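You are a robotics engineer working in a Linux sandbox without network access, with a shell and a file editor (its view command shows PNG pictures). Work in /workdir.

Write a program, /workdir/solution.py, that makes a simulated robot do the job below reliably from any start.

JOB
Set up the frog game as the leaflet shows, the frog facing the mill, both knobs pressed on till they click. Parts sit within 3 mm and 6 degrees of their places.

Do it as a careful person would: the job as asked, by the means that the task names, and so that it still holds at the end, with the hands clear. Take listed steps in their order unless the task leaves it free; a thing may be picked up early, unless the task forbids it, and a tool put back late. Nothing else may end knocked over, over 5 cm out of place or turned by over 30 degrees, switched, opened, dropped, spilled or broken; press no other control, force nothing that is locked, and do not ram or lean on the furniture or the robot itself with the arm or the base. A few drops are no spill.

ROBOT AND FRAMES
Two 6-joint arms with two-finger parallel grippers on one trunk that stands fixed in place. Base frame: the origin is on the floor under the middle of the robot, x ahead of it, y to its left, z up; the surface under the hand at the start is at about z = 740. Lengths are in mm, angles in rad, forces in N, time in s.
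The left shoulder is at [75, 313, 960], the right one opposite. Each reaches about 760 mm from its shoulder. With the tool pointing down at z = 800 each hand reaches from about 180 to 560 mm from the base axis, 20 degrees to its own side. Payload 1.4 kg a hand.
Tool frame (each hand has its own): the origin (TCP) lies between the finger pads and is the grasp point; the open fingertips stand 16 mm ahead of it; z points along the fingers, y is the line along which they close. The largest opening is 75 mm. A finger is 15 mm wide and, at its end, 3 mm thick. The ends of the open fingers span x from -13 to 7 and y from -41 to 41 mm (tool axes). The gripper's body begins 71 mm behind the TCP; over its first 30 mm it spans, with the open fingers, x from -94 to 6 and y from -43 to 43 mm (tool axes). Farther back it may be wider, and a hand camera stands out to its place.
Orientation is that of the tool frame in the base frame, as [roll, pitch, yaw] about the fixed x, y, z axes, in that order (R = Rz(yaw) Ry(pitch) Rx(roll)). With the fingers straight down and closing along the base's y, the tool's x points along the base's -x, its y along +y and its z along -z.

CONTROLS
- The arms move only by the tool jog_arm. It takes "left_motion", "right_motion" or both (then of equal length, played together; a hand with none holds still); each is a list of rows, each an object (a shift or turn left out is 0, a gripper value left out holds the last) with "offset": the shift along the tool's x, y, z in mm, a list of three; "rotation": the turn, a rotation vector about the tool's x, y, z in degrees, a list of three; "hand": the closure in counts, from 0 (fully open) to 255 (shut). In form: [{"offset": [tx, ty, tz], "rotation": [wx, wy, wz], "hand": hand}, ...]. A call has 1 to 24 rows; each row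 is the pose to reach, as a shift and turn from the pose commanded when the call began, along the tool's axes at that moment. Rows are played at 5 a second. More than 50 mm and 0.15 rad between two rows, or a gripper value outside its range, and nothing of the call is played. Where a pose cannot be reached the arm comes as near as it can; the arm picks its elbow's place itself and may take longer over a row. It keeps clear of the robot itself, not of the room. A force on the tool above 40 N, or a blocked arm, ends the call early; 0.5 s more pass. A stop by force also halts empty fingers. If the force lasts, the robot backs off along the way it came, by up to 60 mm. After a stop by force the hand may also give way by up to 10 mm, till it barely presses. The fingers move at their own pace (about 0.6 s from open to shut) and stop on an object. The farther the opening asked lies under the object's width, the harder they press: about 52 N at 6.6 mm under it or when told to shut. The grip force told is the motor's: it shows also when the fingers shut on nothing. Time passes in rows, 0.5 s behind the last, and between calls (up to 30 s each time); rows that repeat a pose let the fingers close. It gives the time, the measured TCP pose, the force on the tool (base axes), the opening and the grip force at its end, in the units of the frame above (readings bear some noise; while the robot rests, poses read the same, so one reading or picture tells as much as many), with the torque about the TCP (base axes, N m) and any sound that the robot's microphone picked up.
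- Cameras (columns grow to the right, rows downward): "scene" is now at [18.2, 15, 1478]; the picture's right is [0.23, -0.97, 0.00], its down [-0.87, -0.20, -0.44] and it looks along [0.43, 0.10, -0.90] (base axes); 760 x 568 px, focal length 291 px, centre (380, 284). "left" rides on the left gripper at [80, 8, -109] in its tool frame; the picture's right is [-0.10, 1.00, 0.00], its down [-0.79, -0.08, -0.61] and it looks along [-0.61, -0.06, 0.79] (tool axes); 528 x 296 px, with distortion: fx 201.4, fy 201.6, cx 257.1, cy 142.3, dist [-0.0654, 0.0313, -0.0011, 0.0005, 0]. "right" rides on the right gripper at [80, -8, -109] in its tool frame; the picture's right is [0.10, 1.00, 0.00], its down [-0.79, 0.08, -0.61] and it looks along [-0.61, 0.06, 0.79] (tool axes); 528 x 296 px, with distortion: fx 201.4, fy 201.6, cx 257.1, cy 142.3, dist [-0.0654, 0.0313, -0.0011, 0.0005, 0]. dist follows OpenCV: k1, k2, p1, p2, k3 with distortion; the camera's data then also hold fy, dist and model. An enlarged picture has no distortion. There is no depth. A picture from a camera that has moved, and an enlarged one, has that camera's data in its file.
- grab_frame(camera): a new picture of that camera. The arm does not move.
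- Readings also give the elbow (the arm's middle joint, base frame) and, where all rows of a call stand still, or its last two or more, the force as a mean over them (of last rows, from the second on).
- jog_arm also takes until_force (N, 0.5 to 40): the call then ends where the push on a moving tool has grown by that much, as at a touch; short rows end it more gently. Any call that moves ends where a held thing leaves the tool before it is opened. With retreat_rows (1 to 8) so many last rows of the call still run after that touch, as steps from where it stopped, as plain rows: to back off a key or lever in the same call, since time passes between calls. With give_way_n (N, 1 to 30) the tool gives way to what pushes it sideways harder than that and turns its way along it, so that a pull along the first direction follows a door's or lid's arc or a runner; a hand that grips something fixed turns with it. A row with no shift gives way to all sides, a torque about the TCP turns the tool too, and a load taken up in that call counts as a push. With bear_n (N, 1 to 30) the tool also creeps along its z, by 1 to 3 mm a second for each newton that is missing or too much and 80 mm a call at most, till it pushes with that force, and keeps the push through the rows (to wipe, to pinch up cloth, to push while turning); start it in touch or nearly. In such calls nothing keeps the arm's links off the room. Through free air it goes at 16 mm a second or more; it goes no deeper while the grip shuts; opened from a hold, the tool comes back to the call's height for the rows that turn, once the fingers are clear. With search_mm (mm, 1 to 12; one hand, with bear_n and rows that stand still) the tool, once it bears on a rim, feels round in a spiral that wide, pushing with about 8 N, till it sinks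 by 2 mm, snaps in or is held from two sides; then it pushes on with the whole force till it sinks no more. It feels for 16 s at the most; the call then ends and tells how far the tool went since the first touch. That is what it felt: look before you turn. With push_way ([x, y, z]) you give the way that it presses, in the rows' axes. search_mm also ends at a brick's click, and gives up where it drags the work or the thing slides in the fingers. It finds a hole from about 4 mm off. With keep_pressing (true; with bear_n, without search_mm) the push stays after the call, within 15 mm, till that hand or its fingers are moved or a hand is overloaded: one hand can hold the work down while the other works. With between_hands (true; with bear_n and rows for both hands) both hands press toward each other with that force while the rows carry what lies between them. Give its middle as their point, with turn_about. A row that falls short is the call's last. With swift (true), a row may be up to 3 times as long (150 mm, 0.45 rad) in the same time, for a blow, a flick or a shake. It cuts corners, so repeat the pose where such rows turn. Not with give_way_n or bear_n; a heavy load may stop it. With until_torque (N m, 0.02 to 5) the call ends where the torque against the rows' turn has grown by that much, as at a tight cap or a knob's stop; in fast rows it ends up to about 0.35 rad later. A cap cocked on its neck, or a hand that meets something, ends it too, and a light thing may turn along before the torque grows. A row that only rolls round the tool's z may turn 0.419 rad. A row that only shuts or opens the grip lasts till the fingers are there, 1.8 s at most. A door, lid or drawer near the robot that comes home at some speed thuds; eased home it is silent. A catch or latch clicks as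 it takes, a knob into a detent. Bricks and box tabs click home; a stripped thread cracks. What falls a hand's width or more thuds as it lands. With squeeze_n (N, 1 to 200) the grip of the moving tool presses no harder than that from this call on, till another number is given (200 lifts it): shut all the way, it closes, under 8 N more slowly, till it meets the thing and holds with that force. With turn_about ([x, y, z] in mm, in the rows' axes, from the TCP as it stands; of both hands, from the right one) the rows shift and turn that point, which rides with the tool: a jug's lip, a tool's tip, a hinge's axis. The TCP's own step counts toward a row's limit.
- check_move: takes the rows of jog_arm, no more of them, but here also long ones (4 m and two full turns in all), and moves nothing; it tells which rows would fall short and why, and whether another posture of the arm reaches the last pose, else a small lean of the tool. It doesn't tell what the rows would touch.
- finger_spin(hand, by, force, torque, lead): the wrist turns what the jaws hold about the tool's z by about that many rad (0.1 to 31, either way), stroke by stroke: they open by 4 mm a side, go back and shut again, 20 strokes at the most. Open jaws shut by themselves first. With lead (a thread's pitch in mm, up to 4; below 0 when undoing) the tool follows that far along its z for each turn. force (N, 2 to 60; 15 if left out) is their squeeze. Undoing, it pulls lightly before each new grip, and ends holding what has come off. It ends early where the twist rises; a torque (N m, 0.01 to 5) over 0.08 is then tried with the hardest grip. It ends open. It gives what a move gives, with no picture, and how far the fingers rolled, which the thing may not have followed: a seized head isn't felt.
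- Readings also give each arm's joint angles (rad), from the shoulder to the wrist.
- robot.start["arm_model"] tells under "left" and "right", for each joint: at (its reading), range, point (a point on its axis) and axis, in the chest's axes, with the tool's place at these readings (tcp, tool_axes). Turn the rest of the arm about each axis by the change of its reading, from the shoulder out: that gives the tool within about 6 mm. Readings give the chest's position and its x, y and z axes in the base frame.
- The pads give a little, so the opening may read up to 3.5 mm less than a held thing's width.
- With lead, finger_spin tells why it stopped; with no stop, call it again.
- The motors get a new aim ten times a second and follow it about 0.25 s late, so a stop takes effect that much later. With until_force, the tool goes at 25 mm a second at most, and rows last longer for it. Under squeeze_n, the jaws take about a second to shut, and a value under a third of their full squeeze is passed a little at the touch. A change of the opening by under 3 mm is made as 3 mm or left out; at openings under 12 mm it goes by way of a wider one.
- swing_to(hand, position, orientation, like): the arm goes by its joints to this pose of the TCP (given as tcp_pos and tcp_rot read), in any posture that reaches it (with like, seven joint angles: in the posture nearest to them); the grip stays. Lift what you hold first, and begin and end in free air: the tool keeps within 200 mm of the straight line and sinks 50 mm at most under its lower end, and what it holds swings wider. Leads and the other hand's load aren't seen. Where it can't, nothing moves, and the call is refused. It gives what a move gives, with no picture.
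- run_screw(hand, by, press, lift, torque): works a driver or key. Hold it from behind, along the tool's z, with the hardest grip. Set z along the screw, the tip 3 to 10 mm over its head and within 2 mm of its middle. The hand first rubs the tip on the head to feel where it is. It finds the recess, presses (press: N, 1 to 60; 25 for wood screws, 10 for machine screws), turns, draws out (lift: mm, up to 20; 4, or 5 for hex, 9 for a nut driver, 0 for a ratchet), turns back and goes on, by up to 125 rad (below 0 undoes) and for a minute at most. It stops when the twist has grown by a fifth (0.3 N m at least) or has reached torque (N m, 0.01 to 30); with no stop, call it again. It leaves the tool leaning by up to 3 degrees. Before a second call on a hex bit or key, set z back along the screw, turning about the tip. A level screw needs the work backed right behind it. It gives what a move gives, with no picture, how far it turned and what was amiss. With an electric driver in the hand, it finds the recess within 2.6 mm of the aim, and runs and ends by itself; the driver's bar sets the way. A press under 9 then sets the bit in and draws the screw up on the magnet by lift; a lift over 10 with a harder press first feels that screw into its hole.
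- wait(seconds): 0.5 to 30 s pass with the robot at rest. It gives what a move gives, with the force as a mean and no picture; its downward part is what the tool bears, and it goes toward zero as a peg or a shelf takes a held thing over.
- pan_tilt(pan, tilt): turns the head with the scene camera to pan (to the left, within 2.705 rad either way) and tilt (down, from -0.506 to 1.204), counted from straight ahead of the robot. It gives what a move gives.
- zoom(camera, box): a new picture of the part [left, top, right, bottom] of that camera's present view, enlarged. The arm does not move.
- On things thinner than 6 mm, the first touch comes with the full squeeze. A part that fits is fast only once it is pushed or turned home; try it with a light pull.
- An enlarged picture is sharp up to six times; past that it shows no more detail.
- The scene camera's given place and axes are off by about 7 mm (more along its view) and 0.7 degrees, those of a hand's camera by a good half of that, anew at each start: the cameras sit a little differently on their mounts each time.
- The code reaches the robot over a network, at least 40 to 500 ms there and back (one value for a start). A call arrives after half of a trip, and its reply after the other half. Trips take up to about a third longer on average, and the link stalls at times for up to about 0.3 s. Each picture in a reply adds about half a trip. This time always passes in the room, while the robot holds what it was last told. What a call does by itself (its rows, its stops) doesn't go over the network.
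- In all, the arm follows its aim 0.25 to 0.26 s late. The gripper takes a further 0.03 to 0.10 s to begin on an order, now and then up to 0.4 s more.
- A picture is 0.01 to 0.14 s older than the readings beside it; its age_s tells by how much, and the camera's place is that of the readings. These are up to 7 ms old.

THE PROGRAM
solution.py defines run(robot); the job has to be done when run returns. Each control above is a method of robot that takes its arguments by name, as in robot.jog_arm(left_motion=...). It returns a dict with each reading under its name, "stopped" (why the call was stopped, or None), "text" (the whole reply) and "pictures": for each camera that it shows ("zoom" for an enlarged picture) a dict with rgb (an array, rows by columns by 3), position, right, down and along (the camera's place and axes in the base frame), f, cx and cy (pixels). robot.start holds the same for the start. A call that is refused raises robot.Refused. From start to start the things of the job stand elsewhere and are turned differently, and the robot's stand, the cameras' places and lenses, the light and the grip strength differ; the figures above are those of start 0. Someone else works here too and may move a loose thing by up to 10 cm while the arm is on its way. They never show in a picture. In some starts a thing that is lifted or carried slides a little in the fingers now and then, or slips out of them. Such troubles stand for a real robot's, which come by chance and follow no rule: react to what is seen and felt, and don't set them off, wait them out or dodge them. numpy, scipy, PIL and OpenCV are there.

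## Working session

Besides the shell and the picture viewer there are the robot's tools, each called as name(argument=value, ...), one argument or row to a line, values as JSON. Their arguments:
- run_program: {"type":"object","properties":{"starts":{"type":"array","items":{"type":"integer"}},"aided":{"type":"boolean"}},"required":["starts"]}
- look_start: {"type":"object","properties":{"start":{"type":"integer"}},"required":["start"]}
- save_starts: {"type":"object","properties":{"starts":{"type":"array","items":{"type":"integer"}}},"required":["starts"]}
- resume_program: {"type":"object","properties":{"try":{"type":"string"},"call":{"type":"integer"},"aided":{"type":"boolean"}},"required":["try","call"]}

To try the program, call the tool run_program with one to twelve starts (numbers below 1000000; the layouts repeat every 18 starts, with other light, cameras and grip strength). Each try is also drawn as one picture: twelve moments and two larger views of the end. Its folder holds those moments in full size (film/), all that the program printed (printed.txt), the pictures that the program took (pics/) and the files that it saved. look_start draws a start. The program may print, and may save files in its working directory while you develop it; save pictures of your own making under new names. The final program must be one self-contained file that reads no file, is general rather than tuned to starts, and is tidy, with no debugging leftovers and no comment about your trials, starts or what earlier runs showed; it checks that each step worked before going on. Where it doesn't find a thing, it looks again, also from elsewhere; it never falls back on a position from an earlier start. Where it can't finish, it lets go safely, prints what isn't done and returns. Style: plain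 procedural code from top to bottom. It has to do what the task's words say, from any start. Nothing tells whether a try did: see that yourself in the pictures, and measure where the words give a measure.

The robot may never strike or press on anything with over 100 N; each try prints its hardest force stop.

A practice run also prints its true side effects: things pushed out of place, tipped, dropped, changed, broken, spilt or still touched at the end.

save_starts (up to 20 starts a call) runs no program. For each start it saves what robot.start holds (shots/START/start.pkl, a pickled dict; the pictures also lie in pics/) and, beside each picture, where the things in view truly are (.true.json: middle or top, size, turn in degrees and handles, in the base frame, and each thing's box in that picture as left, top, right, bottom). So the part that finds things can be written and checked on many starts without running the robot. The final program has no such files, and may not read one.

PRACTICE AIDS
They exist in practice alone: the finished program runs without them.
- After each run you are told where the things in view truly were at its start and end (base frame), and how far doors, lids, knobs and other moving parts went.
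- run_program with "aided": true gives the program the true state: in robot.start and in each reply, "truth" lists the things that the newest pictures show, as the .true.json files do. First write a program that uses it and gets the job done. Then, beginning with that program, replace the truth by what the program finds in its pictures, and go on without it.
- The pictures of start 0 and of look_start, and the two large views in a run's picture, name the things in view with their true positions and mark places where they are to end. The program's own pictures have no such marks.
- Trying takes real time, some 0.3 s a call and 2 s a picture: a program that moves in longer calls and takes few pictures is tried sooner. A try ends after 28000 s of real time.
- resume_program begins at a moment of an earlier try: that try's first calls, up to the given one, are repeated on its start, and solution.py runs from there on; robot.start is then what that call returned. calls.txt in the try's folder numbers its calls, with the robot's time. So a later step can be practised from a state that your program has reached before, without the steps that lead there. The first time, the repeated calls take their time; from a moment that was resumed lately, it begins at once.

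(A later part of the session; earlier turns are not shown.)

```bash
cd /workdir; wc -l src/*.py; ls dev
```

```text
   170 src/a_geo.py
   142 src/b_parts.py
   222 src/c_vis.py
   137 src/d_kin.py
   146 src/e_arm.py
   439 src/f_see.py
   401 src/g_plan.py
   137 src/h_board.py
   410 src/i_handle.py
   129 src/y_dev.py
   103 src/z_run.py
  2436 total
b0.py
build.sh
buildc.sh
c1.py
c2.py
c3.py
c4.py
c5.py
c6.py
cal.pkl
cal1.py
chaos.py
drops.py
e1.py
e2.py
e3.py
ed.py
errs.pkl
f2.py
f3.py
g0.py
g1.py
g2.py
g3.py
g4.py
g5.py
ga.py
ga2.py
gb.py
gc.py
gd.py
ge.py
gf.py
j0.py
j1.py
k0.py
k1.py
keep_solution.py
kin.py
kn.py
l0.py
lg.sh
lib.py
looks.py
m.png
mont.py
mv0.py
o1.txt
o2.txt
old_kin.py
p0.py
p1.py
p2.py
p3.py
q0.py
r1.py
r2.py
r3.py
r4.py
rp.py
sf.py
slips.py
st.sh
sum.py
t0.py
v0.py
v1.py
zc.py
zp.py
```

```bash
cd /workdir; cat src/g_plan.py
```

```text
# ---------------------------------------------------------------- planning

DICE = np.random.default_rng(0)
UNSEEN = (solid([box((200, 900), (-600, 600), (TABLE, TABLE + 115))], 60), np.eye(4))
# How far a way rises after its start and before its goal, and how far it is drawn in there.
DETOURS = [(0, 0, 0), (50, 0, 0), (0, 50, 0), (50, 50, 0), (110, 0, 0), (0, 110, 0), (110, 110, 0), (60, 60, 90), (180, 180, 0),
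           (130, 130, 160), (260, 260, 60)]


def obstacles(but=None):
    bodies = [(part["kind"]["hull"], part["pose"]) for part in known_parts(but)] + furniture() + [ROBOT_PLATE]
    if "board" in WORLD:
        unseen = {part["name"] for part in missing_parts()} - {but and but["name"]}
        bodies += [(KINDS[name]["hull"], WORLD["board"] @ place) for name, place in open_places() if name in unseen]
    if "leaflet" in WORLD:
        bodies.append((WORLD["leaflet"], np.eye(4)))
    return bodies if "board" in WORLD else bodies + [UNSEEN]


def clearance(points, bodies, enough=25.0, floor=TABLE):
    """About how far the points stay from the bodies and the table; more than enough is not told."""
    low, high = points.min(axis=0), points.max(axis=0)
    least = min(enough, low[2] - floor)
    for shape, frame in bodies:
        middle, half = apply(frame, shape["middle"]), np.abs(frame[:3, :3]) @ shape["half"] + max(least, 0)
        if (middle - half < high).all() and (middle + half > low).all():
            near = points[(np.abs(points - middle) < half).all(axis=1)]
            if len(near):
                least = min(least, -depth_in(shape, apply(inverse(frame), near)).max())
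    return least


def raised(hand, joints, rise, inward):
    """The joint readings with the tool this much higher and, if it is far out, drawn in."""
    tool = arm_chain(hand, joints)[1]
    out = (tool[:3, 3] - shoulder(hand)) * (1, 1, 0)
    joints = joints_for(hand, shifted(tool, rise * Z - np.clip(np.linalg.norm(out) - 400, 0, inward) * unit(out)))[0]
    return np.clip(joints, JOINT_LOW + [0.05, 0.05, 0.55, 0.05, 0.05, 0.05], JOINT_HIGH - 0.05)


def route(hand, goal, opening):
    """Joint readings along a free way to the goal, for the arm and what it holds; None if there is no such way."""
    arm, other = ARMS[hand], ARMS[OTHER[hand]]
    points = hand_points(hand, opening)
    if arm["part"]:
        points = np.vstack([points, apply(arm["hold"], arm["part"]["kind"]["points"])])
    bodies = obstacles(arm["part"]) + arm_bodies(OTHER[hand], other["joints"], other["opening"])
    beside = spine(OTHER[hand], other["joints"])

    def room_at(joints):
        tool = tool_at(hand, joints)
        return tool[:3, 3], min(clearance(apply(tool, points), bodies), elbow_room(spine(hand, joints), beside))

    start, best = arm["joints"], (-0.7, None)
    ends = [room_at(start), room_at(goal)]
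    for up, down, inward in DETOURS if ends[1][1] > -1 else []:
        way = [raised(hand, start, up, inward)] * (up > 0) + [raised(hand, goal, down, inward)] * (down > 0) + [goal]
        worst = 0.0
        for a, b in zip([start] + way, way):
            for joints in np.linspace(a, b, 2 + int(np.abs(b - a) @ [30, 25, 20, 12, 10, 7]))[1:]:
                if worst > best[0]:
                    position, room = room_at(joints)
                    wanted = min(25, *(there + 0.15 * np.linalg.norm(position - end) - 2 for end, there in ends))
                    worst = min(worst, (room - wanted) / max(wanted, 1.5))
        best = max(best, (worst, way), key=lambda option: option[0])
        if worst == 0:
            break
    return best[1]


def travel(hand, tool, opening=None):
    arm = ARMS[hand]
    if opening is not None and abs(opening - arm["opening"]) > 3:
        set_fingers(hand, opening)
    way = route(hand, joints_at(hand, tool), arm["opening"])
    if not way and ARMS[OTHER[hand]]["watching"] and not arm["watching"]:
        park(OTHER[hand])
        way = route(hand, joints_at(hand, tool), arm["opening"])
    if not way:
        raise Setback("the %s arm has no free way" % hand)
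    arm.update(sag=np.zeros(6), watching=False)
    play({hand: paced(hand, way, 30 if arm["part"] else 40)})
    miss = np.linalg.norm(tool_at(hand)[:3, 3] - tool[:3, 3])
    if miss > 9: log("travel miss", hand, tool_at(hand)[:3, 3] - tool[:3, 3], tool[:3, 3])
    if miss > 25:
        hold_still(hand)
        raise Setback("the %s arm fell short" % hand)


def park(hand):
    tool = upright_tool((250, 520 * SIDES[hand], 985), 0.3 * SIDES[hand], 0.1)
    if np.linalg.norm(tool_at(hand)[:3, 3] - tool[:3, 3]) > 40:
        travel(hand, tool)


def insight(view, part, frame, others):
    """How closely a camera would fix the part's pose: the inverse of its twist's covariance."""
    others = [body for body in others if body[0] is not HAND_CAMERAS.get(view["camera"])]
    points, normals, _ = seen_edges(view, bodies_of(part, frame), 0, others, 120)
    rates = np.einsum("pk,pkj->pj", normals, pixel_rates(view, points, frame[:3, 3]))
    return rates.T @ rates / 4


def view_from(hand, tool):
    return dict(ARMS[hand]["mount"], pose=tool @ ARMS[hand]["mount"]["pose"], camera=hand)


def lookouts(hand, spot):
    """The tool poses within the arm's reach from which its camera looks at a spot past the fingers."""
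    tools = []
    for bearing, slope, aside in box(*map(np.radians, (np.arange(0, 360, 20), (15, 28, 42), (-25, 0, 25)))):
        tool = upright_tool(spot, bearing + aside, 1.19 - slope)
        sight = rot_z(bearing) @ rot_y(slope) @ X
        tools += [shifted(tool, -distance * sight - tool[:3, :3] @ LENS) for distance in (240, 320, 420)]
    tools = np.array(tools)
    return tools[(reach(hand, tools)[1] > 15) & (tools[:, 0, 3] > 190)]


def watch(hand, part, scenes, postures=()):
    """Sends the hand to where its camera adds most to what is seen of the part.

    Each scene is a pose of the part, the view that there already is of it, and the other arm's joint readings then.
    The hand keeps clear of the other arm as it is now, in these scenes, and in the further postures.
    """
    other, things, hull = OTHER[hand], obstacles(part), part["kind"]["hull"]
    postures = [ARMS[other]["joints"], *postures, *(joints for _, _, joints in scenes)]
    beside = np.vstack([spine(other, joints) for joints in postures])
    keep_off = [body for joints in postures for body in arm_bodies(other, joints, WIDEST)]
    keep_off += [(hull, part["pose"])] + [(hull, frame) for frame, _, _ in scenes]
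    hiding = [things + arm_bodies(other, joints, ARMS[other]["opening"]) for _, _, joints in scenes]
    known = [np.linalg.inv(spread_of(3, 3) ** 2) + insight(view, part, frame, bodies) for (frame, view, _), bodies in zip(scenes, hiding)]
    scale = np.r_[np.ones(3), 0.5 * hull["radius"] ** 2 * np.array([1, 1, len(part["kind"]["twins"]) < 24])]
    options = []
    for tool in lookouts(hand, apply(scenes[0][0], hull["middle"])):
        joints = reach(hand, tool)[0]
        points, own = apply(tool, hand_points(hand, WIDEST)), arm_bodies(hand, joints, WIDEST)
        links = np.vstack([apply(frame, outer_points(shape)) for shape, frame in own[-2:]])
        room = min(clearance(points, things, 30) + 20, clearance(points, keep_off, 70), clearance(links, keep_off, 40) + 30,
                   elbow_room(spine(hand, joints), beside) + 5)
        if room > 42:
            doubts = [np.linalg.inv(before + insight(view_from(hand, tool), part, frame, bodies + own))
                      for before, (frame, _, _), bodies in zip(known, scenes, hiding)]
            options.append((np.mean([np.sqrt(np.diag(doubt) @ scale) for doubt in doubts]) - room / 200, tool))
    for cost, tool in sorted(options, key=lambda option: option[0])[:4]:
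        if route(hand, joints_at(hand, tool), WIDEST):
            log("watch", hand, len(options), cost, tool[:3, 3] - scenes[0][0][:3, 3], tool[:3, 2] * 10)
            travel(hand, tool, WIDEST)
            ARMS[hand]["watching"] = sight_board(hand)
            if ARMS[hand]["watching"]:
                return


def inspect(part):
    """Measures a part's pose with a hand's camera as well as the scene camera."""
    hand = "left" if part["pose"][1, 3] > 0 else "right"
    watch(hand, part, [(part["pose"], WORLD["overview"], ARMS[OTHER[hand]]["joints"])])
    if not (look_closer(part) and look_closer(part)):
        part.update(pose=None, place=None)
    park(hand)


def search():
    """Looks for missing parts in any position, and from elsewhere: with the hands' cameras, above all where the scene camera cannot see."""
    manners, things = ("upright", "lying", "leaning"), obstacles()
    find_parts(scene_view(None), manners[2:])
    spots = np.array([spot + (level_under(spot) + 12) * Z for spot in box(np.arange(170, 800, 25), np.arange(-640, 641, 25), [0])])
    worth = np.where(hidden(spots, WORLD["overview"]["pose"][:3, 3], things), 1.0, 0.04)

    def in_sight(hand, tool):
        view = view_from(hand, tool)
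        seen = in_picture(view, spots, 25) & (np.linalg.norm(spots - view["pose"][:3, 3], axis=1) < 480)
        seen[seen] = ~hidden(spots[seen], view["pose"][:3, 3], things + fingers_at(tool, WIDEST) + [(HAND_BODY, tool)])
        return seen

    for hand, side in 2 * list(SIDES.items()):
        for _ in range(2):
            if missing_parts():
                tools = [upright_tool((x, side * y, z), yaw, lean) for x, y, z, yaw, lean
                         in DICE.uniform((240, 0, 900, -2.5, -0.4), (700, 560, 990, 2.5, 0.8), (400, 5))]
                tools = [tool for tool in tools if reach(hand, tool)[1] > 20 and clearance(apply(tool, hand_points(hand, WIDEST)), things, 30) > 29]
                tool = max(tools, key=lambda tool: worth @ in_sight(hand, tool))
                worth[in_sight(hand, tool)] *= 0.1
                travel(hand, tool, WIDEST)
                sight_board(hand)
                find_parts(hand_view(hand), manners)
                find_parts(scene_view(None), manners)
        park(hand)


@functools.cache
def holds_of(name):
    """All ways to hold a part of this name: the tool's poses in its frame, the widths, and how much each is disliked."""
    kind = KINDS[name]
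    holds = [(pose(point, rotation_onto(Y, line)) @ upright_tool(ORIGIN, flip, lean) @ pose(-PAD - shallow * Z), width, dislike + shallow / 6)
             for point, line, width, dislike in kind["grips"] for flip in (0, np.pi) for shallow in (0, 7)
             for lean in np.radians(np.arange(-178, 180, 6))]
    holds = [hold for hold in holds if any(clearance(apply(hold[0], hand_points("left", min(WIDEST, hold[1] + margin))),
                                                     [(kind["hull"], np.eye(4))], 4, -999) >= 1 for margin in (22, 12))]
    tools, widths, dislikes = map(np.array, zip(*holds))
    return {"tools": tools, "widths": widths, "dislikes": dislikes}


def station(part, holds, poses, rise, slack_needed, skews=(0,), room=2.5):
    """A choice of poses at which the part may be taken or left, with a cost for each hand, hold and pose from reach alone.

    With skews (degrees) the fingers may also come askew and turn the part as they shut.
    """
    options = [(motion((0, 0, 0, 0, 0, np.radians(skew)), apply(frame, part["kind"]["hull"]["middle"])) @ frame @ twin, frame, abs(skew))
               for frame in poses for skew in skews for twin in part["kind"]["twins"]]
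    frames, poses, askew = map(np.array, zip(*options))
    tools = frames[None] @ holds["tools"][:, None]
    lowest = np.array([[7, 0, 16, 1], [-3.5, 0, 16, 1], [105, 0, -119, 1], [90, 0, -104, 1], [-96, 0, -68, 1]])
    able = (tools[..., 2, 2] < -0.1) & (np.abs(tools[..., 2, 1]) < 0.6) & ((tools[..., 2, :] @ lowest.T).min(axis=-1) > TABLE + room - 1)
    lean = np.arcsin(np.clip(-tools[able][:, 2, 0], -1, 1))
    askew = askew[np.nonzero(able)[1]]
    costs = np.full((2,) + able.shape, np.inf)
    for side, hand in enumerate(SIDES):
        joints, slack = reach(hand, tools[able])
        slack = np.minimum(slack, reach(hand, pose(rise * Z) @ tools[able])[1])
        cost = (np.maximum(45 - slack, 0) / 24) ** 2 + ((lean - 0.2) / 0.6) ** 2 + (joints[:, 4] / 1.2) ** 2 + (joints[:, 5] / 2.5) ** 2
        costs[side][able] = np.where(slack > slack_needed, cost + askew / 6 + (askew / 14) ** 2, np.inf)
    return {"part": part, "holds": holds, "poses": poses, "frames": frames, "costs": costs, "least": costs.min(axis=2),
            "bodies": obstacles(part), "exits": {}, "room": room}


def way_out(hand, place, hold, option):
    """The best way for the open hand to and from a hold at one of a station's poses: (cost, opening, that way's shift)."""
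    tool, width = place["frames"][option] @ place["holds"]["tools"][hold], place["holds"]["widths"][hold]
    own = [(place["part"]["kind"]["hull"], place["poses"][option])]
    best = (np.inf, None, None)
    for margin, dislike in ((22, 0.0), (12, 0.8)):
        opening = min(WIDEST, width + margin)
        points = apply(tool, hand_points(hand, opening))
        at_hold = clearance(points, place["bodies"], 12)
        if at_hold < place["room"] or clearance(points, own, 4, 0) < 1:
            continue
        for upward, length in ((0.4, 75), (0.0, 75), (1.0, 60), (0.2, 40)):
            way, room = length * unit(upward * Z - (1 - upward) * tool[:3, 2]), at_hold
            if dislike + 15 / length + ((12 - room) / 4) ** 2 >= best[0] or reach(hand, shifted(tool, way))[1] < 4:
                continue
            for share in (0.15, 0.35, 0.6, 1):
                if room >= place["room"]:
                    room = min(room, clearance(points + share * way, place["bodies"], 12))
                    room *= clearance(points + share * way, own, 4, 0) >= 1
            if room >= place["room"]:
                best = min(best, (dislike + 15 / length + ((12 - room) / 4) ** 2, opening, way), key=lambda option: option[0])
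    return best


def checked(place, side, hold):
    """Whether the cost of the cheapest pose for this hand and hold already counts the room; if not, it does from now on."""
    option = place["costs"][side, hold].argmin()
    if (side, hold, option) in place["exits"]:
        return True
    found = place["exits"][side, hold, option] = way_out(list(SIDES)[side], place, hold, option)
    place["costs"][side, hold, option] += found[0]
    place["least"][side, hold] = place["costs"][side, hold].min()
    return False


def cheapest(places):
    """The cost, hand and hold that serve all these stations best, as far as is known."""
    totals = sum(place["least"] for place in places) + places[0]["holds"]["dislikes"]
    side, hold = np.unravel_index(totals.argmin(), totals.shape)
    return totals[side, hold], side, hold


def best_move(places, limit=np.inf):
    """The cheapest hand and hold with room at all these stations, or None if that would cost more than the limit."""
    while True:
        cost, side, hold = cheapest(places)
        if not cost < limit:
            return None
        if all(checked(place, side, hold) for place in places):
            break
    holds, ends = places[0]["holds"], []
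    for place in places:
        option = place["costs"][side, hold].argmin()
        _, opening, way = place["exits"][side, hold, option]
        ends.append({"frame": place["frames"][option], "opening": opening, "exit": way})
    return {"cost": cost, "hand": list(SIDES)[side], "hold": holds["tools"][hold], "width": holds["widths"][hold], "ends": ends}


def free_spots(part, avoid=()):
    """A few spots on the table, apart from each other, with the most room for the part and a hand."""
    bodies = obstacles(part) + list(avoid)
    ring = lathe([(part["kind"]["hull"]["half"][:2].max(), z) for z in (5, 25)] + [(1, 15)], sides=10)
    options = []
    for spot in box(np.arange(260, 621, 30), np.arange(-510, 511, 30), [TABLE]):
        distance = min(np.linalg.norm((spot - shoulder(hand))[:2]) for hand in SIDES)
        room = clearance(ring + spot, bodies, 70, 0)
        if room > 18:
            options.append((room - abs(distance - 380) / 4 - np.linalg.norm(spot - part["pose"][:3, 3]) / 25, spot))
    spots = []
    for _, spot in sorted(options, key=lambda option: -option[0]):
        if len(spots) < 5 and all(np.linalg.norm(spot - other) > 100 for other in spots):
            spots.append(spot)
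    return spots


def grounded(kind, frame):
    """A part's pose shifted so that it touches the level z = 0, its origin over that of the level."""
    return shifted(frame, -np.r_[frame[:2, 3], apply(frame, kind["hull"]["corners"])[:, 2].min()])


def table_poses(kind, spots, rests):
    return [shifted(stance, spot) for spot in spots for stance in stances_of(kind, rests)]


def tipped_rests(kind):
    """The part upright, and tipped only so far that it falls back upright when let go."""
    sizes = np.ptp(kind["hull"]["corners"], axis=0)
    tips = [turn(way * axis * min(0.5, 0.4 * np.arctan(width / sizes[2]))) for axis, width in ((X, sizes[1]), (Y, sizes[0])) for way in (1, -1)]
    return kind["rests"][:1] + [grounded(kind, pose(rotation=tip)) for tip in tips]


def pick_station(part, holds):
    """The station at which a part is taken; holds like those that have let it down before cost more."""
    round_or_racked = part["name"] == "knob" or "panel" in part["name"]
    place = station(part, holds, [part["pose"]], 30, 5, (0,) if round_or_racked else np.arange(-25, 26, 5))
    for hand, hold in part["tried"]:
        alike = np.einsum("hij,tij->ht", holds["tools"][:, :3, :3], (part["kind"]["twins"] @ hold)[:, :3, :3]).max(axis=1) > 2.85
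        for key in ("costs", "least"):
            place[key][list(SIDES).index(hand), alike] += 1.5
    return place


def by_way_of(start, poses, end, limit=np.inf):
    """The first of the cheapest two moves from one station to another with a stop at one of these poses; None if none is under the limit."""
    stops, best = [station(start["part"], start["holds"], [frame], 30, 15) for frame in poses], None
    for bound, stop in sorted(((cheapest([start, s])[0] + cheapest([s, end])[0], s) for s in stops), key=lambda option: option[0]):
        first = best_move([start, stop], limit - cheapest([stop, end])[0]) if bound < limit else None
        second = first and best_move([stop, end], limit - first["cost"])
        if second:
            best, limit = first, first["cost"] + second["cost"]
    return best


def plan_move(part, target, rise):
    """The part's next move: to its target, or, where no good hold serves both ends, to a free spot on the table."""
    kind, holds = part["kind"], holds_of(part["name"])
    start, end = pick_station(part, holds), station(part, holds, [target], rise, 14)
    direct, step = best_move([start, end]), None
    limit = direct["cost"] - 4 if direct else np.inf
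    if limit > 2 and "panel" not in part["name"]:
        spots = free_spots(part)
        step = by_way_of(start, table_poses(kind, spots, kind["rests"][:1]), end, limit)
        if not step and not direct and spots:
            upright = station(part, holds, table_poses(kind, spots[:2], tipped_rests(kind)), 30, 15)
            step = best_move([start, upright]) or by_way_of(start, table_poses(kind, spots[:2], kind["rests"][1:]), upright)
    return dict(step, final=False) if step else direct and dict(direct, final=True)


def plan_aside(part, avoid=()):
    """A move of the part, lying as it does, to a free spot on the table, clear of the bodies to avoid."""
    holds, poses = holds_of(part["name"]), table_poses(part["kind"], free_spots(part, avoid), [grounded(part["kind"], part["pose"])])
    plan = poses and best_move([pick_station(part, holds), station(part, holds, poses, 30, 15)])
    return plan and dict(plan, final=False)


def plan_draw(part):
    """How the shut fingers can press on a part and draw it to nearer or freer ground; None if they cannot."""
    skin, bodies, options = part["kind"]["shapes"][0]["skin"], obstacles(part), []
    tops = apply(part["pose"], skin[:, :3])[skin[:, 3:] @ part["pose"][2, :3] > 0.7]
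    tops = tops[tops[:, 2] > tops[:, 2].max() - 4]
    tops = [tops[np.linalg.norm(tops - top, axis=1) < 14].mean(axis=0) for top in tops[::1 + len(tops) // 12]]
    points, middle = apply(part["pose"], part["kind"]["points"]), apply(part["pose"], part["kind"]["hull"]["middle"])
    hand = "left" if middle[1] > 0 else "right"
    out, fingers = (middle - shoulder(hand)) * (1, 1, 0), hand_points(hand, 0)
    for angle, length, _ in box(np.radians(np.arange(0, 360, 20)), (50, 90, 130), [0]):
        way = length * rot_z(angle) @ unit(out)
        rooms = [clearance(points + share * way, bodies, 50, 0) for share in np.linspace(0, 1, 7)]
        if min(rooms[1:]) > min(8, rooms[0]) and 230 < (middle + way)[0] and abs((middle + way)[1]) < 580:
            options.append((abs(np.linalg.norm(out + way) - 380) / 3 - rooms[-1] + length / 12, way))
    best = (np.inf, None)
    for cost, way in sorted(options, key=lambda option: option[0])[:12]:
        for top in tops:
            for lean, roll, _ in box((0.2, 0.5, 0.75, 0.9, 1.0, 1.1, 1.2), (0, 1, -1), [0]):
                tool = upright_tool(ORIGIN, np.arctan2(out[1], out[0]), lean) @ pose(rotation=rot_z(roll))
                tips = apply(tool, box((-3.5, 7), (-2.6, 2.6), [16]))
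                tool = shifted(tool, top - tips[tips[:, 2] < tips[:, 2].min() + 0.5].mean(axis=0))
                total = cost + 12 * lean + 3 * abs(roll) + np.linalg.norm(top - middle - 0.25 * way) / 5
                tools = np.array([shifted(tool, shift) for shift in (40 * Z, ORIGIN, way / 3, 2 * way / 3, way, way + 40 * Z)])
                if total < best[0] and reach(hand, tools)[1].min() > 4 and all(clearance(apply(t, fingers), bodies, 6) > 3 for t in tools):
                    best = (total, {"hand": hand, "hold": inverse(part["pose"]) @ shifted(tool, 4 * Z), "way": way,
                                    "ends": [{"frame": part["pose"], "opening": 0, "exit": 36 * Z}]})
    return best[1]


def landing(hand, poses, rise, twins=True):
    """The best way to leave the held part at one of these poses, as it now sits in the hand; None if there is none."""
    arm = ARMS[hand]
    holds = {"tools": inverse(arm["hold"])[None], "widths": [arm["width"]], "dislikes": np.zeros(1)}
    place = station(arm["part"], holds, poses, rise, 4, room=0.2)
    place["costs"][list(SIDES).index(OTHER[hand])] = np.inf
    if not twins:
        place["costs"][..., 1:] = np.inf
    place["least"] = place["costs"].min(axis=2)
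    best = best_move([place])
    return best and best["ends"][0]
```

```bash
cd /workdir; cat src/i_handle.py
```

```text
# ---------------------------------------------------------------- taking parts and putting them down

def holds_something(hand):
    arm = ARMS[hand]
    return arm["opening"] > max(2, arm["width"] - 25)


def measure_hold(hand, watched=True):
    """Finds out from pictures how the part sits in the hand: about as before, or clearly otherwise after a slip."""
    arm = ARMS[hand]
    part = arm["part"]
    if not holds_something(hand):
        raise Setback("the %s is not in the hand" % part["name"])
    views = [hand_view(hand, corners_of(part))] + (watched and watchers_views(corners_of(part)) or [scene_view(corners_of(part))])
    tool, wobble = tool_at(hand), 2.5 if part["name"] in ("frog", "knob", "wheel") else 0.3 if "panel" in part["name"] else 0.7
    spreads = [spread_of((1.3 * size, 1, 1.3 * size), (wobble, max(wobble, 1.5 * size), wobble), tool) for size in (1, 3, 10)]
    frame, share = fit_part(part, tool @ arm["hold"], views, spreads, tool[:3, 3])
    log("hold", twist_between(arm["hold"], inverse(tool) @ frame) * [1, 1, 1, 57, 57, 57])
    if share < 0.4:
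        raise Setback("the %s does not sit in the hand as it should" % part["name"])
    arm["hold"], part["pose"] = inverse(tool) @ frame, frame


def lift_for(hand, frame):
    """How far the held part has to rise from this pose to be clear of all around it."""
    part = ARMS[hand]["part"]
    points, bodies = apply(frame, part["kind"]["points"]), obstacles(part)
    return next((lift for lift in range(40, 110, 10) if clearance(points + lift * Z, bodies) > 9), 110)


def come_to(part, plan):
    """Brings the open hand to its hold on the part, looking twice on the way whether the part is still there."""
    hand, start = plan["hand"], plan["ends"][0]
    grip = start["frame"] @ plan["hold"]
    travel(hand, shifted(grip, start["exit"]), start["opening"])
    for left, step, within in ((0.4, 14, 2), (0, 8, 1.6)):
        view = hand_view(hand, corners_of(part))
        spreads = [spread_of((shift, shift, rise), (tilt, tilt, shift)) for shift, rise, tilt in ((2.5, 1.2, 0.4), (7, 3, 2))]
        seen, share = fit_part(part, part["pose"], [view], spreads)
        if left and mistaken(part, [view], share):
            raise Setback("a post was taken for one of the other length")
        if share > 0.45 and np.linalg.norm((seen - part["pose"])[:3, 3]) < 8:
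            grip, part["pose"] = seen @ inverse(part["pose"]) @ grip, seen
        elif left or cover(view, part, part["pose"])[1] > 0.4:
            part.update(pose=None, place=None)
            raise Setback("the %s is no longer where it was seen" % part["name"])
        ARMS[hand]["leaving"] = start
        move(hand, [shifted(grip, left * start["exit"])], step)
        settle(hand, shifted(grip, left * start["exit"]), within)
    return grip


def take(part, plan):
    part["tried"].append((plan["hand"], plan["hold"]))
    hand, grip = plan["hand"], come_to(part, plan)
    arm, resting = ARMS[hand], part["pose"]
    # The shutting fingers centre the part and turn it flat; in their own plane it stays where it is.
    miss = twist_between(np.eye(4), inverse(tool_at(hand)) @ grip) * (1, 0, 1, 0, 1, 0)
    set_fingers(hand, 0)
    log("grasp", arm["opening"], plan["width"])
    if abs(arm["opening"] - plan["width"] + 1) > 5:
        part["unsure"] = True
        raise Setback("the fingers did not get the %s as planned" % part["name"])
    part["place"] = None
    arm.update(part=part, hold=motion(miss, np.zeros(3)) @ inverse(plan["hold"]), width=plan["width"], leaving=None)
    move(hand, [shifted(grip, 12 * Z), shifted(grip, lift_for(hand, resting) * Z)], 8)
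    measure_hold(hand, False)


def draw_near(part):
    """Presses on a part that no hold can get at, and draws it to a better spot."""
    plan = plan_draw(part)
    if not plan:
        part["unsure"] = True
        raise Setback("there is no way to get at the %s" % part["name"])
    log("DRAW", part["name"], part["pose"][:3, 3], plan["way"], (part["pose"] @ plan["hold"])[:3, 2] * 10)
    hand, way, tool = plan["hand"], plan["way"], shifted(come_to(part, plan), -4 * Z)
    tools = [shifted(tool, share * way) for share in np.linspace(0, 1, 10)]
    play({hand: paced(hand, [pushing(hand, tool, -4 * Z, apply(tool, 16 * Z))], 3)})
    log("pressed", tool_at(hand)[:3, 3] - tool[:3, 3])
    play({hand: paced(hand, [pushing(hand, tool, 2 * unit(way) - 4 * Z, apply(tool, 16 * Z)) for tool in tools], 8)})
    log("drawn", tool_at(hand)[:3, 3] - tools[-1][:3, 3])
    part["pose"] = shifted(part["pose"], way)
    back_off(hand)
    park(hand)
    part["pose"] = None


def tool_for(hand, frame):
    return frame @ inverse(ARMS[hand]["hold"])


def bring(hand, frame, points, within=1.0):
    """Takes the held part straight to a pose and lets it rest there, with these points of it that near to their places."""
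    move(hand, [tool_for(hand, frame)], 8)
    settle(hand, tool_for(hand, frame), within, apply(ARMS[hand]["hold"], points), 5)


def lead(hand, steps, point=ORIGIN, pace=3.0):
    """Leads the held part through pairs of a pose and the force with which a point of it is to push."""
    play({hand: paced(hand, [pushing(hand, tool_for(hand, frame), force, apply(frame, point)) for frame, force in steps], pace)})


def let_go(hand, end):
    """Eases the hand, opens it and takes it away from the part."""
    arm = ARMS[hand]
    tool = tool_at(hand)
    play({hand: paced(hand, [pushing(hand, tool)], 4)})
    arm.update(part=None, leaving=end)
    back_off(hand)


def back_off(hand):
    end, tool = ARMS[hand]["leaving"], tool_at(hand)
    set_fingers(hand, end["opening"])
    near = paced(hand, straight(hand, [shifted(tool, 0.3 * end["exit"])], tool), 7)
    play({hand: near + straight(hand, [shifted(tool, end["exit"])], shifted(tool, 0.3 * end["exit"]))})
    ARMS[hand]["leaving"] = None


def set_down(hand, end, sure=True):
    """Leaves the held part on the table, or a panel in its rack."""
    part, frame = ARMS[hand]["part"], end["frame"]
    racked = "panel" in part["name"] and frame[2, 2] > 0.9
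    travel(hand, tool_for(hand, shifted(frame, (45 if racked else 30) * Z)))
    if sure or racked:
        measure_hold(hand, False)
    if racked:
        across = WORLD["rack"][:3, 1]
        ARMS[hand].update(end=end, rise=30)
        enter(hand, shifted(frame, 27 * Z), shifted(frame, 12 * Z), ORIGIN, [shift * across for shift in (0, 2, -2, 4, -4)])
    else:
        bring(hand, shifted(frame, 5 * Z), part["kind"]["hull"]["corners"], 2)
    lead(hand, [(shifted(frame, -Z), -1.5 * Z)])
    let_go(hand, end)
    part["pose"] = frame


# ---------------------------------------------------------------- fitting parts into the game

def hover(hand, frame):
    """Carries the part to a pose near its place, sends the other hand to watch it, and looks at both."""
    arm = ARMS[hand]
    travel(hand, tool_for(hand, frame))
    tools = [tool_for(hand, shifted(arm["end"]["frame"], share * arm["rise"] * Z)) for share in (0.6, 0)]
    scenes = [(tool @ arm["hold"], view_from(hand, tool), joints_at(hand, tool)) for tool in tools]
    watch(OTHER[hand], arm["part"], scenes, [joints_at(hand, shifted(tools[1], arm["end"]["exit"]))])
    settle(hand, tool_for(hand, frame), 2.5)
    look_again(hand)


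def look_again(hand):
    before = WORLD["board"]
    if not sight_board(hand):
        follow_board()
    if np.linalg.norm((WORLD["board"] - before)[:3, 3]) > 3:
        raise Setback("the board has moved")
    measure_hold(hand)


def poise(hand, frame, points, within=1.0):
    """Lets the held part rest at a pose, and checks by sight that it has not slid in the fingers meanwhile."""
    arm = ARMS[hand]
    for _ in range(4):
        if not landing(hand, [arm["end"]["frame"]], arm["rise"], False):
            raise Setback("the %s sits askew in the hand" % arm["part"]["name"])
        bring(hand, frame, points, within)
        before = apply(arm["hold"], points)
        measure_hold(hand)
        if np.linalg.norm(apply(arm["hold"], points) - before, axis=1).max() < 1.3 * within:
            return


def miss_of(hand, frame, point=ORIGIN):
    """Where a point of the held part is, counted from where this pose of the part has it."""
    return apply(ARMS[hand]["part"]["pose"], point) - apply(frame, point)


def tilted(rim, foot, corner, shares, back=0.0, depth=0.0, twist=0.0):
    """A part's pose over its socket with one corner of its foot lowest, that far back from the socket's corner and that deep."""
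    slopes = np.multiply(shares, 0.05 + 1.4 / np.array(foot[1])) * corner
    return rim @ pose(np.r_[-back * corner, -depth]) @ motion((0, 0, 0, -slopes[1], slopes[0], twist), np.r_[corner * foot[0], 0])


def best_corners(hand, rim):
    """The foot's corners, the one first at which the arm has the most room to tilt the part."""
    arm = ARMS[hand]
    points, bodies, options = hand_points(hand, arm["opening"]), obstacles(arm["part"]), []
    for corner in np.array([(1, 1), (-1, -1), (1, -1), (-1, 1)]):
        tools = [tool_for(hand, tilted(rim, arm["part"]["kind"]["foot"], corner, 1, 3, depth)) for depth in (5, -14)]
        options.append((min(clearance(apply(tools[0], points), bodies, 10), reach(hand, np.array(tools))[1].min() / 3), corner))
    options.sort(key=lambda option: -option[0])
    log("corners", options)
    return [corner for room, corner in options if room > min(3, options[0][0] - 0.1)]


def without_lift(hand, force, point):
    """The force, with as much more downward push as keeps the soft arm from rising at this point."""
    rates = joint_rates(hand, ARMS[hand]["joints"])
    rates = rates[:3] + np.cross(rates[3:].T, point - tool_at(hand)[:3, 3]).T
    give = rates / STIFFNESS @ rates[2]
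    return force - max(0, give @ force) / give[2] * Z


def sink(hand, target, step, force, wiggle):
    """Lets the held part down to its place in steps, so that it never pushes hard; returns how far above it it rests."""
    height, stuck = miss_of(hand, target)[2], 0
    while stuck < 2 and (height > 0.8 or stuck == 0):
        frame = shifted(target, max(0, height - step) * Z)
        twists = (wiggle, -wiggle, 0) if stuck else (0,)
        lead(hand, [(frame @ pose(rotation=rot_z(twist)), -force * (1 + stuck) * Z) for twist in twists], pace=4)
        before, height = height, miss_of(hand, target)[2]
        log("sink", miss_of(hand, target), np.degrees(twist_between(target, ARMS[hand]["part"]["pose"])[3:]), ARMS[hand]["force"])
        stuck = stuck + 1 if before - height < 1.2 or height < 0.8 else 0
    lead(hand, [(shifted(target, max(0, height) * Z), -0.7 * Z)])
    measure_hold(hand)
    log("rests", miss_of(hand, target), np.degrees(twist_between(target, ARMS[hand]["part"]["pose"])[3:]))
    return miss_of(hand, target)[2]


def into_socket(hand, target):
    """Dips one corner of the foot into the socket, slides it against both walls there, and rights the part as it sinks."""
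    foot = ARMS[hand]["part"]["kind"]["foot"]
    rim = shifted(target, (WORLD["board"][2, 3] - target[2, 3]) * Z)
    corners = best_corners(hand, rim)
    dip = min((0.05 + 1.4 / size) * (size - 2.5) for size in foot[1])
    hover(hand, tilted(rim, foot, corners[0], 1, 3, -14))
    for corner in (corners * 4)[:4]:
        point, walls, away = np.r_[corner * foot[0], 0], rim[:3, :2] * corner, -0.025 * corner[0] * corner[1]
        poise(hand, tilted(rim, foot, corner, 1, 3, -4), [point, -point])
        log("dip", corner, miss_of(hand, rim, point))
        for deeper in (0, 1.5, 3):
            if miss_of(hand, rim, point)[2] > 1.2 - dip:
                lead(hand, [(tilted(rim, foot, corner, 1, 3, dip + deeper), -0.8 * Z)])
                log("dipped", miss_of(hand, rim, point))
        # Each step: the shares of the tilt, how much deeper, the twist, and the pushes toward both walls and down.
        into_corner = [(1, 0, 0, 0, 0, 0.8), (1, 0, 0, 2.6, 0.5, 0.8), (1, 0, 0, 0.8, 2.6, 0.8), (1, 0.5, 0, 2.4, 0.8, 1.2), (1, 2, 0, 0.8, 0.8, 2)]
        along_wall = [((1, 0), 0, away, 0.3, 0.7, 1), ((1, 0), 1, away, 0.3, 0.3, 1.5), ((1, 0), 1, -away, 1.5, 0.3, 1.5), ((1, 0), 2, 0, 0.7, 0, 2)]
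        for steps in (into_corner, along_wall):
            depth = max(dip - 1, -miss_of(hand, rim, point)[2])
            if steps is into_corner or depth < dip + 2.5 or foot[1][1] < 2 * foot[0][1]:
                lead(hand, [(tilted(rim, foot, corner, shares, 0, depth + deeper, twist),
                             without_lift(hand, walls @ push - down * Z, apply(rim, point)))
                            for shares, deeper, twist, *push, down in steps], point)
                log("slid", miss_of(hand, rim, point), np.degrees(twist_between(rim, ARMS[hand]["part"]["pose"])[3:]))
        if sink(hand, target, 3.5, 2.5, 0.03) < 3:
            return
        lead(hand, [(ARMS[hand]["part"]["pose"], 0 * Z), (shifted(rim, 8 * Z), 0 * Z)], pace=5)
        look_again(hand)
    raise Setback("the %s does not go into its socket" % ARMS[hand]["part"]["name"])


def enter(hand, above, below, point, nudges):
    """Lowers the held part lightly from one pose to another till a point of it gets there, if need be a little aside."""
    for nudge in nudges:
        poise(hand, shifted(above, nudge), [point], 0.9)
        log("above", nudge, miss_of(hand, above, point))
        lead(hand, [(shifted(below, nudge), -0.5 * Z)], point, 2.0)
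        log("below", miss_of(hand, below, point))
        measure_hold(hand)
        log("below", miss_of(hand, below, point))
        miss = miss_of(hand, below, point)
        if miss[2] < 0.45 * (apply(above, point) - apply(below, point))[2] and np.linalg.norm(miss[:2]) < 4:
            return
        lead(hand, [(shifted(above, nudge), 0 * Z)])
        look_again(hand)
    raise Setback("the %s does not go in" % ARMS[hand]["part"]["name"])


def rest_on(hand, target, step, force, within):
    if sink(hand, target, step, force, 0.01) > within:
        raise Setback("the %s does not go all the way down" % ARMS[hand]["part"]["name"])


def into_forks(hand, target):
    hover(hand, shifted(target, 34 * Z))
    poise(hand, shifted(target, 28 * Z), [ORIGIN], 0.9)
    across = WORLD["board"][:3, 1]
    enter(hand, shifted(target, 18 * Z), shifted(target, 7 * Z), ORIGIN, [0 * across, 0 * across, 1.5 * across, -1.5 * across])
    rest_on(hand, target, 4, 1, 3.5)


def into_grooves(hand, target):
    """Sets a panel's ends into their posts' grooves, one after the other, and lets it down."""
    back = ARMS[hand]["part"]["name"] == "back panel"
    end = 135 * Y * np.sign(tool_for(hand, np.eye(4))[1, 0]) * -1 if back else 95 * X
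    along = target[:3, :3] @ unit(end)
    across, tops = np.cross(Z, along), np.array([TALL, TALL if back else SHORT]) - POST_DEPTH

    def held(first, second, shift):
        slope = (second - first) / (2 * np.linalg.norm(end))
        return motion(np.r_[first * Z + shift * along, slope * across], apply(target, end)) @ target

    high = max(tops[0] + 3, tops[1] + 17)
    hover(hand, held(tops[0] + 15, high + 12, -2))
    enter(hand, held(tops[0] + 3, high, -2), held(tops[0] - 6, high - 9, -2), end,
          [0 * across, 0 * across, 1.5 * across, -1.5 * across, -1.5 * along])
    low = min(tops[0] - 8, tops[1] + 3)
    move(hand, [tool_for(hand, held(low + 2, tops[1] + 5, 0))], 5)
    look_again(hand)
    enter(hand, held(low, tops[1] + 3, 0.8), held(low - 5, tops[1] - 6, 0.8), -end,
          [0 * along, 1.2 * along, along + 1.5 * across, along - 1.5 * across, 2.5 * along])
    rest_on(hand, target, 10, 1.5, 7)


def press_home(hand, seat):
    """Presses the held knob down ever harder till it clicks; returns whether it did."""
    WORLD["heard"] = ""
    for force in (4, 10, 15, 20, 25, 30, 34):
        try:
            lead(hand, [(seat, -force * Z)], pace=2.5)
        except Setback:
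            break
        log("press", force, miss_of(hand, seat), np.degrees(twist_between(seat, ARMS[hand]["part"]["pose"])[3:]), ARMS[hand]["force"])
        if WORLD["heard"] or np.linalg.norm(miss_of(hand, seat)) > 6 + force:
            break
    lead(hand, [(seat, -3 * Z), (seat, -Z)], pace=2.5)
    return "snap" in WORLD["heard"] or "click" in WORLD["heard"]


def onto_peg(hand, target):
    """Sets the knob on its post's peg and presses it home. Once it is down it is not lifted: it would take the post along."""
    knob = ARMS[hand]["part"]
    hover(hand, shifted(target, 26 * Z))
    post = min((part for part in PARTS if part["name"] == "tall post" and part["place"] is not None),
               key=lambda part: np.linalg.norm(part["pose"][:3, 3] - target[:3, 3]))
    top = apply(post["pose"], box((-12, 12), (-12, 12), (TALL - 35, TALL + 12)))
    views = watchers_views(top) + [hand_view(hand, top)]
    seen, share = fit_part(post, post["pose"], views, [spread_of(1.5, 0.7)], target[:3, 3])
    log("peg", apply(seen, TALL * Z) - target[:3, 3])
    seat = shifted(target, apply(seen, TALL * Z) - target[:3, 3]) if share > 0.5 else target
    enter(hand, shifted(seat, 14 * Z), shifted(seat, 4 * Z), ORIGIN, [ORIGIN, ORIGIN] + [1.2 * way for way in (X, Y, -X, -Y)])
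    for _ in range(2):
        if not knob["clicked"]:
            knob["clicked"] = press_home(hand, seat)
    if not knob["clicked"]:
        measure_hold(hand)
        if np.linalg.norm(miss_of(hand, seat)) > 4:
            raise Setback("the knob does not go onto its peg")


FITTINGS = {"wheel": (into_forks, 38), "back panel": (into_grooves, 108), "side panel": (into_grooves, 102), "knob": (onto_peg, 27)}


def choose_part(name, place):
    """The loose part for a place, freshly measured: one that was handled before, else the nearest."""
    parts = [part for part in known_parts() if part["name"] == name and part["place"] is None]
    if not parts:
        raise Setback("no %s is to be seen" % name)
    part = min(parts, key=lambda part: (not part["chosen"], np.linalg.norm(part["pose"][:3, 3] - (WORLD["board"] @ place)[:3, 3])))
    part["chosen"] = True
    if part["unsure"]:
        inspect(part)
    elif not look_closer(part):
        part["pose"] = None
    if part["pose"] is None:
        raise Setback("the %s is no longer where it was seen" % name)
    return part


def work_on(name, place):
    """One move toward filling a place of the game: a part goes into it, or is set down where it can be taken better."""
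    fitting, rise = FITTINGS.get(name, (into_socket, 35))
    part = choose_part(name, place)
    if part["place"] is not None:
        return
    plan = plan_move(part, WORLD["board"] @ place, rise)
    if not plan:
        draw_near(part)
        return
    hand = plan["hand"]
    log("PLAN", name, hand, plan["cost"], plan["final"], plan["width"], plan["hold"][:3, 3], plan["hold"][:3, 2] * 10, [e["opening"] for e in plan["ends"]])
    take(part, plan)
    end = landing(hand, [plan["ends"][1]["frame"]], rise if plan["final"] else 30)
    if not end:
        raise Setback("the %s sits askew in the hand" % name)
    if plan["final"]:
        ARMS[hand].update(end=end, rise=rise)
        fitting(hand, end["frame"])
        let_go(hand, landing(hand, [end["frame"]], 0, False) or end)
        part.update(pose=end["frame"], place=place)
    else:
        set_down(hand, end)
        part["tried"].pop()
    park(hand)
    follow_board()
    if ARMS[OTHER[hand]]["watching"]:
        sight_board(OTHER[hand])
    if np.abs(part["pose"][2, :3]).max() < 0.999 or not look_closer(part):
        part.update(pose=None, place=None)
    log("DONE", name, part["place"] is not None, part["pose"] is not None)
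    park(OTHER[hand])


def fetch_board():
    """Sets aside the parts that lie where the board is to slide, and draws it near."""
    length = WORLD["board"][0, 3] - WORK_X
    swept = (solid([box((-BOARD_HALF[0] - length - 25, BOARD_HALF[0]), (-BOARD_HALF[1] - 5, BOARD_HALF[1] + 5), (-40, 40))], 60), WORLD["board"])
    for part in known_parts():
        if part["place"] is None and clearance(apply(part["pose"], part["kind"]["points"]), [swept], 25, 0) < 10:
            plan = plan_aside(part, [swept])
            if not plan:
                raise Setback("the %s is in the board's way and cannot be moved" % part["name"])
            log("ASIDE", part["name"], plan["ends"][1]["frame"][:3, 3])
            take(part, plan)
            set_down(plan["hand"], plan["ends"][1])
            part["tried"].pop()
            park(plan["hand"])
    pull_board()
```

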